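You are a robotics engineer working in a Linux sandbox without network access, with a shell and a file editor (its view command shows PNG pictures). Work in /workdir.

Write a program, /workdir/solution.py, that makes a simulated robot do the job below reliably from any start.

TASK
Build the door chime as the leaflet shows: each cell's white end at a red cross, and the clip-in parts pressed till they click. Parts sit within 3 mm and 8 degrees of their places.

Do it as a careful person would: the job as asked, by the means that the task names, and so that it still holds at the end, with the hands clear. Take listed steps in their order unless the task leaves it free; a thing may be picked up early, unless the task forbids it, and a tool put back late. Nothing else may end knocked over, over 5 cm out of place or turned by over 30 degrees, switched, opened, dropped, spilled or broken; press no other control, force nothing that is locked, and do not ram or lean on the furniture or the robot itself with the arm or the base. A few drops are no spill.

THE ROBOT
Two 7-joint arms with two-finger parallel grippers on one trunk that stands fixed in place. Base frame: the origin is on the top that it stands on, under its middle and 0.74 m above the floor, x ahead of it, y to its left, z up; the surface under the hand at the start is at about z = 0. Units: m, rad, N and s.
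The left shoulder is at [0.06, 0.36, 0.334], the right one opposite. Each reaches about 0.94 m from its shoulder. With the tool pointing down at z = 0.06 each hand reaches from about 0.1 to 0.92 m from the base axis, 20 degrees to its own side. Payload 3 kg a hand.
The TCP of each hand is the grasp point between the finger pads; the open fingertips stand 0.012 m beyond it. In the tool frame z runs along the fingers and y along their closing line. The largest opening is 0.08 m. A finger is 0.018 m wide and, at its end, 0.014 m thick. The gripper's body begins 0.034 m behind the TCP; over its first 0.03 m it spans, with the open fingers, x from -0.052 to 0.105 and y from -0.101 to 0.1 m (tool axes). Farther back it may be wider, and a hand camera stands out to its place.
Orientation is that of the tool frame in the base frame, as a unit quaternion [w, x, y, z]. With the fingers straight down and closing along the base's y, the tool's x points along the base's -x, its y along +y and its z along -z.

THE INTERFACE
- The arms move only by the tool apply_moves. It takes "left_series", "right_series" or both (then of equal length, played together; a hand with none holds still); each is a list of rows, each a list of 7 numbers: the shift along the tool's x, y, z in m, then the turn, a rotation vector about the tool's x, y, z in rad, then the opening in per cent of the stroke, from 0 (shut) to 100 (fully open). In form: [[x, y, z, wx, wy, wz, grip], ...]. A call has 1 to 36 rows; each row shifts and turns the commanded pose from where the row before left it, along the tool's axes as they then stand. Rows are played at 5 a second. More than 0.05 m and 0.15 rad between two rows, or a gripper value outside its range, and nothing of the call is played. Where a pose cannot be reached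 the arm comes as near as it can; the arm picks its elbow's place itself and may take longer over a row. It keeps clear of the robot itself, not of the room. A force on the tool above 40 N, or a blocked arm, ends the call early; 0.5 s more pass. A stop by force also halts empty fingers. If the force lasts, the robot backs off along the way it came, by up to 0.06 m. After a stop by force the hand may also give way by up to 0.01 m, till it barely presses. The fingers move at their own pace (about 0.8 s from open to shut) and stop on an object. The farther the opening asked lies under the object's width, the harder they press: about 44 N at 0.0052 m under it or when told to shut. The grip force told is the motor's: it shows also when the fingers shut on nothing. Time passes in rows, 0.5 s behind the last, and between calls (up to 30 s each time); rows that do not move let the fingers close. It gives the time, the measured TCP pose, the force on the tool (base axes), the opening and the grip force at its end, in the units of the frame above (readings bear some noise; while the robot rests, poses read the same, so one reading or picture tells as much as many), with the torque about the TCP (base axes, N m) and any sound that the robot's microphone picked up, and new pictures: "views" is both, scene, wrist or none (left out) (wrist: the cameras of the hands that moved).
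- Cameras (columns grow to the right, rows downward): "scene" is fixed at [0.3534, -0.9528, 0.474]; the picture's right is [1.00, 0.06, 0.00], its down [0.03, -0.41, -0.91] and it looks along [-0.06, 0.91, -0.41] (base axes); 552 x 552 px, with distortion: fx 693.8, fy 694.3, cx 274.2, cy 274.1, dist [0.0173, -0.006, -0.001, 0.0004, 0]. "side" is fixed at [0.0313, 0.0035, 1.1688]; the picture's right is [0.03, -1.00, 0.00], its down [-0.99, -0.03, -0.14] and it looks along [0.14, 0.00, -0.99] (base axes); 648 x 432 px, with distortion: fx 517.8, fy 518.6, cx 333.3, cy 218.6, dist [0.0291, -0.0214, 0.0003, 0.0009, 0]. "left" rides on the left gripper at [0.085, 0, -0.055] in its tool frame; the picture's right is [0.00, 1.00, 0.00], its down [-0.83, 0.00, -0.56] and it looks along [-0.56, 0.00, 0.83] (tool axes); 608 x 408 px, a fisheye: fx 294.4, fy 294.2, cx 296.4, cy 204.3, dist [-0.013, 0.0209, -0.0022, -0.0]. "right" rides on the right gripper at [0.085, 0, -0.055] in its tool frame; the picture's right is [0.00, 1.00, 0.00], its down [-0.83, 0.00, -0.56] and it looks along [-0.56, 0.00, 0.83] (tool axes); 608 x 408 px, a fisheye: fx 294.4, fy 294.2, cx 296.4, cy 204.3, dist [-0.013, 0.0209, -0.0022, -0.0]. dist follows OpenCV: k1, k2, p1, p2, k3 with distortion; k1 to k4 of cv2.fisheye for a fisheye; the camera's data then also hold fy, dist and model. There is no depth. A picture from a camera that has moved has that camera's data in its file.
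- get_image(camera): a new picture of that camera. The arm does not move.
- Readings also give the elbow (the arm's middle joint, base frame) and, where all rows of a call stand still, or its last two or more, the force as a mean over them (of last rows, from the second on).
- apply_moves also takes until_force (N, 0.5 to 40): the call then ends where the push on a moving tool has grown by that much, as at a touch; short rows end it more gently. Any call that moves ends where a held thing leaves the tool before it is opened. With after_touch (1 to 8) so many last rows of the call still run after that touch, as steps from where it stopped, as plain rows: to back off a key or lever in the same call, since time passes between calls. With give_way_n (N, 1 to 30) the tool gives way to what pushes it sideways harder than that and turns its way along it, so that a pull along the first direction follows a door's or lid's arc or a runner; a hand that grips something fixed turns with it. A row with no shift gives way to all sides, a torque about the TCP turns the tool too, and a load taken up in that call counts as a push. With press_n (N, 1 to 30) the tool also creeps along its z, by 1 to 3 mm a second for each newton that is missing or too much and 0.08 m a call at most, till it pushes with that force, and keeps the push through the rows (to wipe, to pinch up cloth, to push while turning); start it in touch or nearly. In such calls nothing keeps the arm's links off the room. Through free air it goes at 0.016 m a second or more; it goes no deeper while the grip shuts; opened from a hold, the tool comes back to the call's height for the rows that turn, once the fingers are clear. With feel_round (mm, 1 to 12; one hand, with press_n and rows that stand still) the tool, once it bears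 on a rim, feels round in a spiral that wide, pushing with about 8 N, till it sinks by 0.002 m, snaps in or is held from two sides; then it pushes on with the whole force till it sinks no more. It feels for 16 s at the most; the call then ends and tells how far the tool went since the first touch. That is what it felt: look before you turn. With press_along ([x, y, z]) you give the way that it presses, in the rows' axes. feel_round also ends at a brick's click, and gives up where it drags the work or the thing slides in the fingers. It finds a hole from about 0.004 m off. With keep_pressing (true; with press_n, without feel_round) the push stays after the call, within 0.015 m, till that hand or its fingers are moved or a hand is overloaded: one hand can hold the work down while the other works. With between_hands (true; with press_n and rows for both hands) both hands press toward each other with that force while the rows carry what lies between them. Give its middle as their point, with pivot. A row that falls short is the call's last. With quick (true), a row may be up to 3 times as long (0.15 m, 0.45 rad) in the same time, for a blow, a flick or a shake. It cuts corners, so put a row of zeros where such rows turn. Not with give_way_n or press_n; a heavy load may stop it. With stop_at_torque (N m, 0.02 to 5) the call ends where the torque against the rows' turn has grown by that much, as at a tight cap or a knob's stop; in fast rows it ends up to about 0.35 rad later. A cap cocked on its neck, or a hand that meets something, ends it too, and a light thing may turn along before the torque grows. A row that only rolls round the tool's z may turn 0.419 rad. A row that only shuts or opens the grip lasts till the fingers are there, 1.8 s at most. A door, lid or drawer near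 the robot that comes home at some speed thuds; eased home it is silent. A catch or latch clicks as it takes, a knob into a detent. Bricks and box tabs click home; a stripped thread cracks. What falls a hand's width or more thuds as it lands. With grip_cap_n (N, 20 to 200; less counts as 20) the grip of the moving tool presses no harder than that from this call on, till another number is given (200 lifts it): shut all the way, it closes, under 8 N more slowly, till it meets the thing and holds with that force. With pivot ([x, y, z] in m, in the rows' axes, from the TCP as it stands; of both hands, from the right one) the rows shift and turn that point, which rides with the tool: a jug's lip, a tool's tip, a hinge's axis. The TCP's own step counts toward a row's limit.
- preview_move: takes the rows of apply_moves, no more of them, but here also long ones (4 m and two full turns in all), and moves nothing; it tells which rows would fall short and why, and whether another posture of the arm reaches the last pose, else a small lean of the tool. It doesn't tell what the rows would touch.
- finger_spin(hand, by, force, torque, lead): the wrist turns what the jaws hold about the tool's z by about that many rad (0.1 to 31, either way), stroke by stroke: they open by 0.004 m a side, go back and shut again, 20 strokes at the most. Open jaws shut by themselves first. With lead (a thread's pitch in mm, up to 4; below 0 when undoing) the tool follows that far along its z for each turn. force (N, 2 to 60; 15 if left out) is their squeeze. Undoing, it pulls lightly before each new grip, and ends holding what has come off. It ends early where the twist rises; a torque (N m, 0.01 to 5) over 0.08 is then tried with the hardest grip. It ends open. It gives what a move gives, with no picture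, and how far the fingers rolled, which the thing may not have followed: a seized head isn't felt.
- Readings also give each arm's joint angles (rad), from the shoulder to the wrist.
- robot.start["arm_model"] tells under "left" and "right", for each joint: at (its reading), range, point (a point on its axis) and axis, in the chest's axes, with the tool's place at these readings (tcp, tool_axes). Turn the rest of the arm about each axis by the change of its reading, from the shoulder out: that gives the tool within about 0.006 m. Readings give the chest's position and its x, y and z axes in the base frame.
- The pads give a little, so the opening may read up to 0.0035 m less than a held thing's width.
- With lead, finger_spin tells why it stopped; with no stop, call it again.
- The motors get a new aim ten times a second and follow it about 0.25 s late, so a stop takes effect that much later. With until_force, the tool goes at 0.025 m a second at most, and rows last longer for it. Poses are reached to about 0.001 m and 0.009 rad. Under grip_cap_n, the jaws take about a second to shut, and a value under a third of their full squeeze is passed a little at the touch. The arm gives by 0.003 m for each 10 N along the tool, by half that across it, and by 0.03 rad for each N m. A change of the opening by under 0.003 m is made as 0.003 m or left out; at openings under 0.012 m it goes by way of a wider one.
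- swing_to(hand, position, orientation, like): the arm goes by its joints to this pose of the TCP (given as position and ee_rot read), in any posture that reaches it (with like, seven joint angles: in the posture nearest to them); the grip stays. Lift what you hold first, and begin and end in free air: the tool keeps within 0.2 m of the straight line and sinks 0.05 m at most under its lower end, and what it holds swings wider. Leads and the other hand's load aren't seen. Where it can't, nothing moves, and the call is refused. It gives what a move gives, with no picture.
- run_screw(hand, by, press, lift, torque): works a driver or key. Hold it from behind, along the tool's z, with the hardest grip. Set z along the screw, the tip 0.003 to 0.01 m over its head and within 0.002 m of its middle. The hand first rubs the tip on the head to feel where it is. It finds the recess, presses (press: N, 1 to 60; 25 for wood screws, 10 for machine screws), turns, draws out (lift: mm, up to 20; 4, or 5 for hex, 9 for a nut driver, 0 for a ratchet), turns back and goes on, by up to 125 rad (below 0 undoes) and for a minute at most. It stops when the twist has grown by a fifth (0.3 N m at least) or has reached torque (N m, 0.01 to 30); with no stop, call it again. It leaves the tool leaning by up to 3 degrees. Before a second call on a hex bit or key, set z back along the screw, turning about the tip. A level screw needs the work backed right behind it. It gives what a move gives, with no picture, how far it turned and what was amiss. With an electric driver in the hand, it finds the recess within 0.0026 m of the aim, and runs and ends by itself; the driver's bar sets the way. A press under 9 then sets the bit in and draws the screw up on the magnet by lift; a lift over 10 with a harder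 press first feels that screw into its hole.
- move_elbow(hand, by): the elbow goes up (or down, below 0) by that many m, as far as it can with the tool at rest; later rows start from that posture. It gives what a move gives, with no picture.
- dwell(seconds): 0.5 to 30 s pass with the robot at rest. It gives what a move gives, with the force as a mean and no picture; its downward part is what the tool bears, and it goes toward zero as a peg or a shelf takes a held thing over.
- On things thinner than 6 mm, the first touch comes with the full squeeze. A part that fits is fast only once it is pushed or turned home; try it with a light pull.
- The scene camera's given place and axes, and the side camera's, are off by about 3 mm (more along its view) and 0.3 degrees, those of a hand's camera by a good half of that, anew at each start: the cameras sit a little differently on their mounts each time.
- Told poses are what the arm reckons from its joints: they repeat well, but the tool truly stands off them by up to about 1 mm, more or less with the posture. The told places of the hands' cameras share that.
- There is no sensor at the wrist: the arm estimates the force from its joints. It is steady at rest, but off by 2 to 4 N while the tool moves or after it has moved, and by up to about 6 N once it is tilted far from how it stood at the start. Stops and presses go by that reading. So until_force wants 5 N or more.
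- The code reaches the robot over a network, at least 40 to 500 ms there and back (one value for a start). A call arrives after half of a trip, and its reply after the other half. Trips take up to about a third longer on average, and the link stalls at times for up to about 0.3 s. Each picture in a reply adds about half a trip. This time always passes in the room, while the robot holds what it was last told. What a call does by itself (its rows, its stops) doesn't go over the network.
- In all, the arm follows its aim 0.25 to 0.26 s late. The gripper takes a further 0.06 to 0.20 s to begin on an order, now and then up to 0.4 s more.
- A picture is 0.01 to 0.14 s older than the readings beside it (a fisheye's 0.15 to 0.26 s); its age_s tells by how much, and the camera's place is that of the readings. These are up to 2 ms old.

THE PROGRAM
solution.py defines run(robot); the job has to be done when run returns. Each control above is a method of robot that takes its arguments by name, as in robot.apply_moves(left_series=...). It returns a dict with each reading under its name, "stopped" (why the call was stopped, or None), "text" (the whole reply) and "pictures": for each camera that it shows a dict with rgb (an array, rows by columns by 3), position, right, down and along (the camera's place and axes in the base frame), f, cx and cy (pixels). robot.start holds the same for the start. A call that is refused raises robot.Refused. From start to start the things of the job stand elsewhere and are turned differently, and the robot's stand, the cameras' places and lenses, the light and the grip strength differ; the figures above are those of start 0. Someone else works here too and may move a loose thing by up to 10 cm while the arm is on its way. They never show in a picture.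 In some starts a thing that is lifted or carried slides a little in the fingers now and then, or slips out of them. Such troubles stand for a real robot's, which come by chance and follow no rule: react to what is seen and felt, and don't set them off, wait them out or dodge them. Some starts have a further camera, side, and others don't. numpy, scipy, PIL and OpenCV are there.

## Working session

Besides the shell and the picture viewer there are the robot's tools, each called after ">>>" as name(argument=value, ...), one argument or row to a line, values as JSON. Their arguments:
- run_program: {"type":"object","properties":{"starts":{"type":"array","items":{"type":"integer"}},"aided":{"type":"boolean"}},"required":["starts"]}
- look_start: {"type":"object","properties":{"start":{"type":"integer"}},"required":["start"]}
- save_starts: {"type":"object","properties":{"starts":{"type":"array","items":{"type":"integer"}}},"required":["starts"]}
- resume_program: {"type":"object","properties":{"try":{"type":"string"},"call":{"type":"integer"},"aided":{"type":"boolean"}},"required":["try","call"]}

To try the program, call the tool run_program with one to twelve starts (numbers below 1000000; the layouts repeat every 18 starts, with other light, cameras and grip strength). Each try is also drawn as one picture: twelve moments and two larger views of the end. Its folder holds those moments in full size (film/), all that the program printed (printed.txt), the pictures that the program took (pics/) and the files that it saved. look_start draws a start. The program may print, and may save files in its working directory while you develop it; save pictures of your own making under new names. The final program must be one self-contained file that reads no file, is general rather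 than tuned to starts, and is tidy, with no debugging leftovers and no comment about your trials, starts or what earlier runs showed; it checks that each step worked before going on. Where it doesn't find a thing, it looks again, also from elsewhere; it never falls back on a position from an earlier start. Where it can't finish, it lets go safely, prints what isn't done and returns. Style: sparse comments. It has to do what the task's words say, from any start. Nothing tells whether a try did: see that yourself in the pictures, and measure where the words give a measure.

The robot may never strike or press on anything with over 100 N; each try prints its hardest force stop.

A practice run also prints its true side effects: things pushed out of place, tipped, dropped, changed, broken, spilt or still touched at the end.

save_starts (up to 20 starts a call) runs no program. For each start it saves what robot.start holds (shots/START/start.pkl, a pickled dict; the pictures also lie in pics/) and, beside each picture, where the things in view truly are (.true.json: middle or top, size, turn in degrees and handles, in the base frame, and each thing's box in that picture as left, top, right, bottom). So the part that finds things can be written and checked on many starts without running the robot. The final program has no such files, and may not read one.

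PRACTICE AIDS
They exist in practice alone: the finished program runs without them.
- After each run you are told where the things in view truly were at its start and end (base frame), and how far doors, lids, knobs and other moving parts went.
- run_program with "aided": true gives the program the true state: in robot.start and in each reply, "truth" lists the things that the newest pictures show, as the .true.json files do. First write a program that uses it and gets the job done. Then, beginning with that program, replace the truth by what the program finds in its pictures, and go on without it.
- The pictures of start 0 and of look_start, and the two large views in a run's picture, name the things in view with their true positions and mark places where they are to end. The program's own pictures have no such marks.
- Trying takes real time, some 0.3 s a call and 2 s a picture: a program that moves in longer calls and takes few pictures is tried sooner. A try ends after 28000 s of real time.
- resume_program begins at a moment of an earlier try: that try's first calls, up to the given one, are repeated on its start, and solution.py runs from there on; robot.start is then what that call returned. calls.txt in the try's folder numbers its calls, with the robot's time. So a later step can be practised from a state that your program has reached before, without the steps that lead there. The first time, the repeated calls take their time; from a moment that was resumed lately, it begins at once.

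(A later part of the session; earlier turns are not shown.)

```bash
cd /workdir; export OMP_NUM_THREADS=1; grep -v "\. swing" /tmp/fk/2p1/log.txt | awk '/202.6/{p=1} p' | cut -c1-150 | head -14; tail -12 /tmp/fk/16bd2/log.txt | cut -c1-150 | head -3;  grep -A8 "v126" /tmp/fk/16bd2/log.txt | cut -c1-150; cat show.py; sed -n 20,60p dev.py; sed -n 100,149p fake.py | cut -c1-240
```

```text
 202.6   [v024] right real 35 cpu 35
 202.6 inspect coil <coil (0 0 1) 0.927 0.387 1 False>
 202.6 move coil right (370.6 -660.0 16.2 mm) (0 0 1) -> (295.4 -51.0 7.0 mm) (0 0 1) True
 208.0   [v025] right real 35 cpu 35
 208.0 locate [-0.8 0.4 -0.0 mm | -0.0 -0.0 0.0 deg] 0.942
 211.0 at part [-0.0 -0.0 -0.0 mm | 0.0 -0.0 -0.0 deg]
 211.0       FAKE grasp coil pad 1.00
 213.0   [v026] right real 36 cpu 36
 213.0 width -0.000627
 213.0 hold [0.4 -0.5 0.0 mm | -0.0 -0.0 0.2 deg] 0.956
 220.0   [v027] right real 36 cpu 36
 220.0 hold [-0.0 -0.0 0.0 mm | 0.0 0.0 -0.0 deg] 0.978
 220.0 plate [2.5 -4.1 -0.7 mm | 0.0 -0.0 0.6 deg] 0.131
 220.0 plate [-8.4 -4.3 -0.0 mm | 0.0 0.0 0.8 deg] 0.114
1131.8 PRINT no hand gets at the fallen short tone bar; trying again
1132.9 PRINT no hand gets at the fallen short tone bar; trying again
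1134.0 PRINT no hand gets at the fallen short tone bar; trying again
1063.9   [v126] left real 105 cpu 104
1063.9 fallen 0.817 True <0.878 0.875> (463.2 257.8 18.3 mm) -2.24e-14
1063.9 PRINT no hand gets at the fallen short tone bar; trying again
1067.1 PRINT no hand gets at the fallen short tone bar; trying again
1068.2 PRINT no hand gets at the fallen short tone bar; trying again
1069.3 PRINT no hand gets at the fallen short tone bar; trying again
1070.3 PRINT no hand gets at the fallen short tone bar; trying again
1071.4 PRINT no hand gets at the fallen short tone bar; trying again
1072.5 PRINT no hand gets at the fallen short tone bar; trying again
from dev import *
import sys
ims=[]
for f in sys.argv[2:]:
    v=loadv(f'runs/{sys.argv[1]}/v{int(f):03d}.pkl'); im=draw(v,[],1,gamma=0.9); cv2.putText(im,f,(5,25),0,.8,(0,255,255),2); ims.append(im)
save('v/a.png',grid(ims,3))
    for o,pose in items:
        p=view.project(apply(pose,o.points))@M[:,:2].T+M[:,2]
        ok=np.ones(len(p),bool) if raw else (np.abs(o.misfit(pose))<1)&(o.strength>0.2)
        for q,g in zip(p,ok): cv2.circle(im,(int(q[0]*16),int(q[1]*16)),14,(0,255,255) if g else (255,0,255),-1,cv2.LINE_AA,4)
    return im
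def grid(ims,n):
    ims=list(ims)
    while len(ims)%n: ims.append(ims[0]*0)
    return np.vstack([np.hstack(ims[i:i+n]) for i in range(0,len(ims),n)])
np.set_printoptions(precision=2,suppress=True,linewidth=160)
def loadv(f):
    d=pickle.load(open(f,'rb')); v=View.__new__(View); v.image=d['image'].astype(np.float32)
    for k in ('focal','centre','dist','tool','mount'): setattr(v,k,d[k])
    v.hand=hand_shape(d['width']); v.d=d; return v
KINDS={k.name:k for k in KIT}
def scene_of(v,skip=None):
    d=v.d; L=[(PLATE,d['plate'])]+[(KINDS[n].shape,d['plate']@s) for n,s in d['seated']]+[(KINDS[n].shape,p) for i,(n,p) in enumerate(d['loose']) if i!=skip]
    return L
def overlay(v,shape,poses,others,k=4,size=(130,110)):
    c=v.project(apply(poses[0],shape.middle)); out=[draw(v,[],k,c,size,0.6)]
    for p in poses:
        o=Outline(v,shape,p,others,3.0); o.search(p,2); out.append(draw(v,[(o,p)],k,c,size,0.6))
    return out
def mm(s): return '[%s | %s]'%(' '.join('%5.1f'%x for x in s[:3]*1e3),' '.join('%5.1f'%x for x in s[3:]/DEG))
                for tw in kind.twins:
                    goal=r.plate@seat@tw; d=pose[:3,3]-goal[:3,3]
                    turn=S.turn_between(kind,pose,goal) if kind is S.CELL else S.gap(pose,goal)[1]
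                    if np.abs(d@goal[:3,:2]).max()<side and -.02<d[2]<.014 and turn<.2: return goal,d[2]
        return None,None
    def obstacles(r,without=()):
        S=r.S; L=[('plate',S.PLATE,r.plate)]+[('fixed',*f) for f in r.fixed[:-1]]+[(p.kind.name,p.kind.shape,p.pose) for p in r.parts if p not in without]
        return [(n,S.Boxes.around(sh.bounds,po),sh,po) for n,sh,po in L]+[('leaflet',S.leaflet_boxes(r.leaflet),None,None)]
    def touching(r,k,T,obst):
        S=r.S; p=r.held[k]; boxes=S.hand_boxes(round(r.w[k],4)).carried(T[None])
        if p:
            goal,h=r.seat_near(p,T@p.in_hand)
            if goal is None: boxes=boxes+S.Boxes.around(p.kind.shape.bounds,T@p.in_hand,-.0004)
        if boxes.lowest().min()<-.0002: return 'table'
        for n,b,sh,po in obst:
            if sh is not None and np.linalg.norm(S.apply(po,sh.middle)-T[:3,3])>sh.radius+.17: continue
            if boxes.gaps(b).min()<-.0004: return n
    def grip(r,k,aim):
        S=r.S; T=r.tool(k); p=r.held[k]
        if p:
            if aim>r.w[k]+.002: r.release(k); r.w[k]=aim
            return
        if aim<r.w[k]-1e-4:
            for p in r.parts:
                L=S.inverse(T)@p.pose; c=S.apply(L,p.kind.centre); ax=max(S.AXES,key=lambda a:(L[:3,:3]@a)[1]); width=2*p.kind.body@np.abs(ax)
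                if np.linalg.norm(c)>.1 or aim>width or abs(c[1])>r.w[k]/2 or width>r.w[k]+.001: continue
                sq=S.Rotation.align_vectors([S.EY],[L[:3,:3]@ax])[0].as_matrix()@L[:3,:3]; L=S.frame(c*[1,0,1]-sq@p.kind.centre,sq)
                inside=np.all(np.abs(S.apply(S.inverse(L),S.PAD)-p.kind.centre)<p.kind.body,1).mean()
                if inside>.08:
                    r.held[k]=p; p.in_hand=L; p.state='held'; r.w[k]=width-r.rng.uniform(.0005,.002); r.log('grasp',p.kind.name,'pad %.2f'%inside); return
        r.w[k]=aim
    def release(r,k,dropped=False):
        S=r.S; p,r.held[k]=r.held[k],None
        if p in r.held.values(): return
        goal,h=r.seat_near(p,p.pose,.004 if p.kind in S.BARS else .0018)
        if p.state=='seated': p.pose=goal; return
        if goal is not None and not dropped:
            clip=p.kind.clips; p.pose=S.shifted(goal,.0025*clip*S.EZ); p.state='perched' if clip else 'seated'; r.log('released in seat',p.kind.name,p.state); return
        low=S.Boxes.around(p.kind.shape.bounds,p.pose).lowest().min(); up=S.up_axis(p.pose); c=p.centre
        along=S.EX if abs(up[0])<.5 else S.EY; a=p.pose[:3,:3]@along; yaw=np.arctan2(a[1],a[0])
        if low>.012 and p.kind in S.BARS and not hasattr(p,'fell2') and r.rng.random()<.7:
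            p.fell2=True; mode=r.rng.integers(3); r.log('BARFALL',mode); p.state='loose'
            if mode<2: p.pose=p.kind.resting(S.EY,yaw+r.rng.normal(0,.05),c+[r.rng.choice([-.013,.013]),r.rng.normal(0,.004),0],.015); return
            spot=r.free_spot(c,.25,p); p.pose=p.kind.resting(S.EZ,yaw+r.rng.normal(0,.5),spot); p.floor=0; return
        if low>.012:
            r.log('FALL',p.kind.name,low); up=p.kind.rests[r.rng.integers(len(p.kind.rests))]; yaw+=r.rng.normal(0,.7)
            for rad in (.05,.1,.2,.3):
                spot=r.free_spot(c,rad,p)
                if spot is not None: c=spot; break
            r.st['heard']='thud'
```

```bash
cd /workdir; export OMP_NUM_THREADS=1; cat > x.py <<'EOF'
from pt import *
d=pickle.load(open('/tmp/fk/16bd2/v126.pkl','rb'))
b=bench(16); print('plate',b.plate[:3,3],'leaflet',b.leaflet[:3,3]); print([(p.kind.name,p.centre*1e3, p.pose[:3,0]) for p in b.loose if p.kind in BARS])
b.loose=[Part(KINDS[n],p) for n,p in d['loose']]; b.seated=[(KINDS[n],s) for n,s in d['seated']]
print([(p.kind.name,p.centre*1e3,p.pose[:3,0]) for p in b.loose])
part=[p for p in b.loose if p.kind is SHORT_BAR][0]; part.pose[2,3]-=part.centre[2]-.0168
pl=Planner(b,part); print([m.arm.side for m in pl.seatings(STEPS[-1][1])])
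for g in edge_grips(part.kind,part.pose):
    T=part.pose@g.pose; r=pl.rooms[b.arms[0]]; G=hand_boxes(.04).carried(T[None])
    print(T[:3,3]*1e3,G.gaps(r.detail)*1e3,[pl.reaches(a,T,.04,.0005) for a in b.arms])
EOF
python x.py
```

```text
plate [ 0.3  -0.03  0.01] leaflet [ 0.55 -0.06  0.  ]
[('long tone bar', array([400., 255.,  19.]), array([ 0., -1.,  0.])), ('short tone bar', array([450., 255.,  19.]), array([ 0., -1.,  0.]))]
[('long tone bar', array([413.02, 263.06,  16.46]), array([ 0.03,  1.  , -0.  ])), ('short tone bar', array([463.27, 258.6 ,  18.53]), array([ 0.01,  1.  , -0.05]))]
['right', 'right', 'left', 'left', 'right', 'right', 'left', 'left']
[464.4  320.82  20.15] [32.83 40.   40.   40.    6.8   7.1   9.33 17.99 -2.42 -3.59  2.78 12.72] [False, False]
[462.61 196.98  26.03] [13.92 40.   40.   40.   -0.95  1.8   8.72 18.66  5.14  7.05 12.98 22.92] [False, False]
[464.56 331.81  19.63] [32.31 40.   40.   40.    8.03  7.93  9.33 17.99 -1.14 -3.75  2.25 12.19] [False, False]
[462.45 185.99  26.55] [ 4.84 40.   40.   40.    0.92  2.32  9.24 19.18  5.2   7.05 13.49 23.44] [np.True_, np.True_]
[464.61 334.81  19.48] [32.19 40.   40.   40.   11.03 10.92  9.76 17.99 -1.18 -3.8   2.11 12.05] [False, False]
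[462.41 182.99  26.69] [ 4.84 40.   40.   40.    0.97  2.47  9.39 19.33  7.03  7.05 13.63 23.58] [np.True_, np.True_]
```

```bash
cd /workdir; export OMP_NUM_THREADS=1; cat > e1.py <<'EOF'
from ed import sub
sub('j_work.py', '''                shunned += [self.last_aim] if self.last_aim else []
                with contextlib.suppress(Trouble):
                    self.free_hands()
                    if self.last_aim and kind not in self.missing():
                        self.look_again(self.last_aim[1][:3, 3])
''', '''                aim = self.last_aim
                shunned += [aim] if aim else []
                with contextlib.suppress(Trouble):
                    self.free_hands()
                    if aim and kind not in self.missing():
                        self.look_again(aim[1][:3, 3])
''')
sub('j_work.py', '''        if kind is LONG_BAR and any(other.kind is SHORT_BAR and other.distance(part.centre) < (0.04 if part.on_edge else 0.07) for other in self.loose):
''', '''        beside = [other.kind for other in self.loose if other.distance(part.centre) < (0.04 if part.on_edge else 0.07)]
        if kind is LONG_BAR and SHORT_BAR in beside and part.setbacks % 2:
''')
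sub('g_grips.py', '''    for aside, across in itertools.product((0.062, 0.073, kind.body[0] - 0.009), (EZ, -EZ)):''',
 '''    for opening, aside, across in itertools.product((0.04, 0.033), (0.062, 0.073, kind.body[0] - 0.009), (EZ, -EZ)):''')
sub('g_grips.py', "across, 0.04)", "across, opening)")
EOF
python e1.py; ./build.sh exp/log.py; NOSAVE=1 ./fk.sh /tmp/o1.txt "16 bd 2" "2 p 1" "7 p 2" "12 p 3"; uniq -c /tmp/o1.txt; ls exp; cat mksub.py
```

```text
2240 solution.py
      2 [16 bd 2] the right arm stopped: the held thing left the tool; trying again
      1 [16 bd 2] the left arm stopped: the held thing left the tool; trying again
      1 [16 bd 2] The door chime is built.
      1 [16 bd 2] RESULT 16 bd 2 seated 14 clock 1208 real 103 {'again': 3, 'FALL': 3, '[v': 139}
      1 [2 p 1] the back plate is not where it was; trying again
      1 [2 p 1] The door chime is built.
      1 [2 p 1] RESULT 2 p 1 seated 14 clock 1127 real 106 {'again': 1, 'MOVED': 1, '[v': 123}
      1 [7 p 2] the back plate is not where it was; trying again
      1 [7 p 2] The door chime is built.
      1 [7 p 2] RESULT 7 p 2 seated 14 clock 962 real 93 {'again': 1, 'MOVED': 1, '[v': 114}
      1 [12 p 3] no way for the left arm; trying again
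      1 [12 p 3] the back plate is not where it was; trying again
      1 [12 p 3] The door chime is built.
      1 [12 p 3] RESULT 12 p 3 seated 14 clock 1101 real 97 {'no way': 3, 'refused': 12, 'preview': 5, 'again': 2, 'MOVED': 1, '[v': 124}
common.py
e1.py
e10.py
e11.py
e2.py
e3.py
e4.py
e5.py
e6.py
e7.py
e8.py
e9.py
log.py
sub.py
t3.py
import sys,pickle,json,subprocess
picks=eval(sys.argv[1]); keys={round(float(pickle.load(open(f'shots/{s}/start.pkl','rb'))['left_position'][0]),4):v for s,v in picks.items()}
open('/tmp/sub.py','w').write(open(sys.argv[2] if len(sys.argv)>2 else 'exp/sub.py').read().replace('{KEYS}',repr(keys)))
subprocess.run(['./build.sh','exp/log.py','/tmp/sub.py']); print(keys)
```

```bash
cd /workdir; export OMP_NUM_THREADS=1; grep -v "\. swing" /tmp/fk/12p3/log.txt | grep -B6 -A18 -m1 "refused" | cut -c1-190; cat exp/sub.py; for f in exp/e9.py exp/e10.py exp/e11.py; do echo "== $f"; head -40 $f | cut -c1-200; done
```

```text
 145.6       FAKE touch coil
 146.8    stop: force | heard: snap | F [0.0, 0.0, 0.0] z 50.4 w 0.0
 146.8 push 26 [-0.0 -0.0 -0.2 mm | -0.0 -0.0 0.0 deg] True
 150.9   [v021] right real 30 cpu 30
 150.9 inspect coil <coil (1 0 0) 1 0.379 1 False>
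 150.9 move coil left (388.9 -397.2 12.0 mm) (1 0 0) -> (350.0 400.0 0.0 mm) (0 0 1) False
 167.9    refused left [-0.05, 0.11, -0.33, -1.63, 0.62, 2.01, -0.83] [-0.85, 0.97, -0.58, -1.26, 1.25, 2.26, -1.49] meets itself
 169.6    refused left [-0.45, 0.54, -0.46, -1.44, 0.94, 2.14, -1.16] [-0.85, 0.97, -0.58, -1.26, 1.25, 2.26, -1.49] meets itself
 171.1    refused left [-0.65, 0.76, -0.52, -1.35, 1.09, 2.2, -1.32] [-0.85, 0.97, -0.58, -1.26, 1.25, 2.26, -1.49] meets itself
 172.5    refused left [-0.65, 0.72, -0.54, -1.32, 1.05, 2.15, -1.27] [-1.11, 0.89, -0.16, -1.28, 0.9, 2.43, -1.39] meets itself
 174.1    refused left [-0.88, 0.8, -0.35, -1.3, 0.97, 2.29, -1.33] [-1.11, 0.89, -0.16, -1.28, 0.9, 2.43, -1.39] meets itself
 175.4    refused left [-0.99, 0.84, -0.26, -1.29, 0.94, 2.36, -1.36] [-1.11, 0.89, -0.16, -1.28, 0.9, 2.43, -1.39] meets itself
 179.6    refused left [-1.1, 0.58, -0.26, -1.34, 0.93, 2.43, -0.96] [-1.11, 0.89, -0.16, -1.28, 0.9, 2.43, -1.39] meets itself
 179.6    refused left [-1.1, 0.58, -0.26, -1.34, 0.93, 2.43, -0.96] [-1.11, 0.89, -0.16, -1.28, 0.9, 2.43, -1.39] meets itself
 181.1    refused left [-1.11, 0.73, -0.21, -1.31, 0.91, 2.43, -1.18] [-1.11, 0.89, -0.16, -1.28, 0.9, 2.43, -1.39] meets itself
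 185.2    refused left [-0.7, 0.18, -0.27, -1.04, 0.87, 2.27, -1.16] [-1.25, 0.88, 0.05, -1.3, 0.69, 2.5, -1.32] meets itself
 186.8    refused left [-0.98, 0.53, -0.11, -1.17, 0.78, 2.39, -1.24] [-1.25, 0.88, 0.05, -1.3, 0.69, 2.5, -1.32] meets itself
 188.3    refused left [-1.12, 0.7, -0.03, -1.24, 0.74, 2.44, -1.28] [-1.25, 0.88, 0.05, -1.3, 0.69, 2.5, -1.32] meets itself
 188.3     ! swing_clear raised no way for the left arm
 188.3     noway goals 4 [-1.12, 0.7, -0.03, -1.24, 0.74, 2.44, -1.28] (450.7 -383.1 338.2 mm)
 188.3     ! travel raised no way for the left arm
 188.3 PRINT no way for the left arm; trying again
 204.1   [v022] right real 32 cpu 32
 204.1 move coil right (388.9 -397.2 12.0 mm) (1 0 0) -> (444.1 -571.9 12.0 mm) (1 0 0) False
 206.5   [v023] right real 32 cpu 32


def run(robot):
    here = os.getcwd(); key = round(robot.start['left_position'][0], 4)
    PICKS = {KEYS}
    chosen = PICKS[min(PICKS, key=lambda k: abs(k - key))]
    builder = Builder(robot)
    try:
        builder.survey()
        note('mounts', *[step_between(CAMERA, arm.mount) for arm in builder.arms], builder.plate[:3, 3], len(builder.clutter), [k.name for k in builder.missing()])
        for i in chosen:
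            try:
                builder.install(*STEPS[i])
            except Trouble as trouble:
                print('gave up', i, trouble)
                builder.free_hands()
        note('end')
        for lean in (0, 1):
            builder.look(builder.plate[:3, 3], ((0.2, 0),) if lean else ((0.22, 25),))
    except Trouble as trouble:
        print('stopped', trouble)
    builder.withdraw()
== exp/e9.py


def run(robot):
    import time, pickle
    b = Builder(robot); data = []
    for arm in b.arms: arm.draw_back()
    for arm in b.arms: b.park(arm)
    for side, T, opening in [('left', [[0.55866, -0.73135, -0.39118, 0.11663], [-0.59909, -0.682, 0.41949, 0.2341], [-0.57358, 0.0, -0.81915, 0.01853], [0.0, 0.0, 0.0, 1.0]], 0.071), ('right', [[0.558
        arm = b.arms[side == 'right']; out = []
        for tool in (np.array(T), shifted(np.array(T), 0.05 * EZ)):
            t = time.time()
            out.append(robot.preview_move(**{side + '_series': [[*step_between(np.eye(4), inverse(arm.pose) @ tool).tolist(), opening / 0.0008]]})['text'])
            if 'no clear' in out[-1]: break
        data.append(out)
    pickle.dump(data, open('prev.pkl', 'wb'))
== exp/e10.py

def again(arm):
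    reply = arm.robot.get_image(camera=arm.side)
    picture = reply["pictures"][arm.side]
    return Arm.view(arm, reply)

_locate = Builder.locate
def _locate2(self, view, part):
    ok = _locate(self, view, part)
    arm = min(self.arms, key=lambda arm: gap(arm.pose, view.tool)[0])
    keep = part.pose
    _locate(self, again(arm), part); part.pose = keep
    return ok
Builder.locate = _locate2

def _pick(self, arm, part, grip, exactly=False):
    _old_pick(self, arm, part, grip, exactly)
_old_pick = Builder.pick

def _insert(self, arm, move):
    part, kind = arm.held, arm.held.kind
    view = self.carry(arm, move.pose)
    self.measure_hold(arm, view); self.follow_plate(view); self.follow_plate(again(arm))
    hold = part.in_hand
    trials = [((2.5, 0), dict(press_n=9, feel_round=4)), ((-2.5, 0), dict(press_n=9, feel_round=4)), ((0, 2.5), dict(press_n=9, feel_round=4)),
              ((1.2, 0), dict(press_n=9, give_way_n=2)), ((-1.2, 0), dict(press_n=9, feel_round=2)), ((2.2, -2.2), dict(press_n=30, feel_round=5))]
    for (dx, dy), options in trials:
        home = self.plate @ move.seat @ inverse(hold)
        aim = home @ frame((dx * MM, dy * MM, 0))
        arm.lower(shifted(aim, 2 * MM * EZ), 7, 8 * MM)
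        note('touch', dx, dy, step_between(np.eye(4), inverse(home) @ arm.pose))
        t = _clock[0]
        try:
            reply = arm.play([arm.pose] * (10 if 'give_way_n' in options else 2), **options)
        except Trouble as trouble:
            note('refused', trouble); continue
        note('felt', options, _clock[0] - t, step_between(np.eye(4), inverse(home) @ arm.pose), reply['text'][:420].replace('\n', ' / '))
        if 'snap' in str(reply.get('heard')) or (dx, dy) == (2.2, -2.2):
            return 'snap' in str(reply.get('heard'))
        view = arm.rise(0.02, look=True)
== exp/e11.py


TRUTH = {}
_take2 = Arm.take
def _taken2(self, reply):
    for t in reply.get('truth') or []:
        if 'tone bar' in t['name']: TRUTH[t['name']] = t
    return _take2(self, reply)
Arm.take = _taken2

def drop(b, kind, height, aside, over=None):
    part = [p for p in b.loose if p.kind is kind][0]; place = [p for k, p in STEPS if k is kind][0]
    b.inspect(part); move = b.plan(part, place, []); arm = move.arm
    rise = Arm.rise; Arm.rise = lambda a, h, *x, **k: rise(a, height, *x, **k)
    b.pick(arm, part, move.grip, True); Arm.rise = rise
    if over is not None: b.go(arm, shifted(arm.pose, (over - arm.pose[:3, 3]) * [1, 1, 0]))
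    elif aside: arm.glide(line(arm.pose, arm.pose @ frame((0, aside, 0), rot(0.1 * EZ))))
    arm.opening = 0.012; arm.play([arm.pose] * 2); b.last_seen[kind] = arm.pose[:3, 3] * [1, 1, 0]; arm.held = None
    note('DROPPED', kind.name, height, aside, arm.pose[:3, 3]); arm.rise(0.05)
    return place

def recover(b, kind, place):
    with contextlib.suppress(Trouble):
        b.look_again(b.last_seen[kind])
    t = TRUTH[kind.name]; note('TRUTH', t)
    found = [p for p in b.loose if p.kind is kind]; note('found', [(p.centre, up_axis(p.pose)) for p in found])
    c = np.array(t['centre'])
    for stances in (WIDE[1:], CLOSE[1:]):
        b.look(c, stances)
    if not found or np.linalg.norm(found[0].centre - c) > 0.02:
        b.loose = [p for p in b.loose if p.kind is not kind]
        lo, hi = t['foot_top_z']
        if hi - lo > 0.02: return note('not flat')
        part = Part(kind, kind.resting(EY, t['yaw'] * DEG, c, c[2] - 1.5 * MM), ON_TABLE if hi < 0.005 else ASKEW); b.loose.append(part)
    else:
        part = found[0]
    before = part.pose
    try:
        b.inspect(part)
    except Trouble as trouble:
```

```bash
cd /workdir; export OMP_NUM_THREADS=1; cat > exp/e12.py <<'EOF'


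TO_DROP = {}
_glide = Arm.glide
def _glide2(self, poses, look=False, **options):
    kind = self.held and self.held.kind
    if kind in TO_DROP and options.get('quick'):
        share = TO_DROP.pop(kind); poses = list(poses)
        count = int(round(share * len(poses)))
        if count: _glide(self, poses[:count], False, **options)
        note('FORCED DROP', kind.name, share, self.pose[:3, 3])
        self.opening = min(self.width + 0.012, 0.08); self.play([self.pose] * 2)
        self.opening = 0.0; self.play([self.pose])
        raise Trouble('forced drop')
    return _glide(self, poses, look, **options)
Arm.glide = _glide2

def run(robot):
    rng = np.random.default_rng(int(abs(robot.start['left_position'][0]) * 1e5) + 1)
    TO_DROP[BARS[rng.integers(2)]] = rng.random()
    if rng.random() < 0.6: TO_DROP[CELL] = rng.random()
    builder = Builder(robot); given_up = []
    try:
        builder.survey()
        for i, (kind, place) in enumerate(STEPS):
            if any(p is place for k, p in builder.steps_left()):
                try:
                    builder.install(kind, place)
                except Trouble as trouble:
                    print('GAVE UP', i, trouble)
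                    builder.free_hands()
        print('left:', [k.name for k, p in builder.steps_left()])
    except Trouble as trouble:
        print('stopped', trouble)
    builder.withdraw()
EOF
./build.sh exp/log.py exp/e12.py; NOSAVE=1 ./fk.sh /tmp/o1.txt "3 - 2" "9 - 1"; uniq -c /tmp/o1.txt; grep FORCED /tmp/fk/3-2/log.txt /tmp/fk/9-1/log.txt
```

```text
2275 solution.py
      1 [9 - 1] The door chime is built.
      1 [9 - 1] RESULT 9 - 1 seated 14 clock 972 real 97 {'[v': 115}
      1 [3 - 2] The door chime is built.
      1 [3 - 2] RESULT 3 - 2 seated 14 clock 997 real 99 {'preview': 1, '[v': 116}
```

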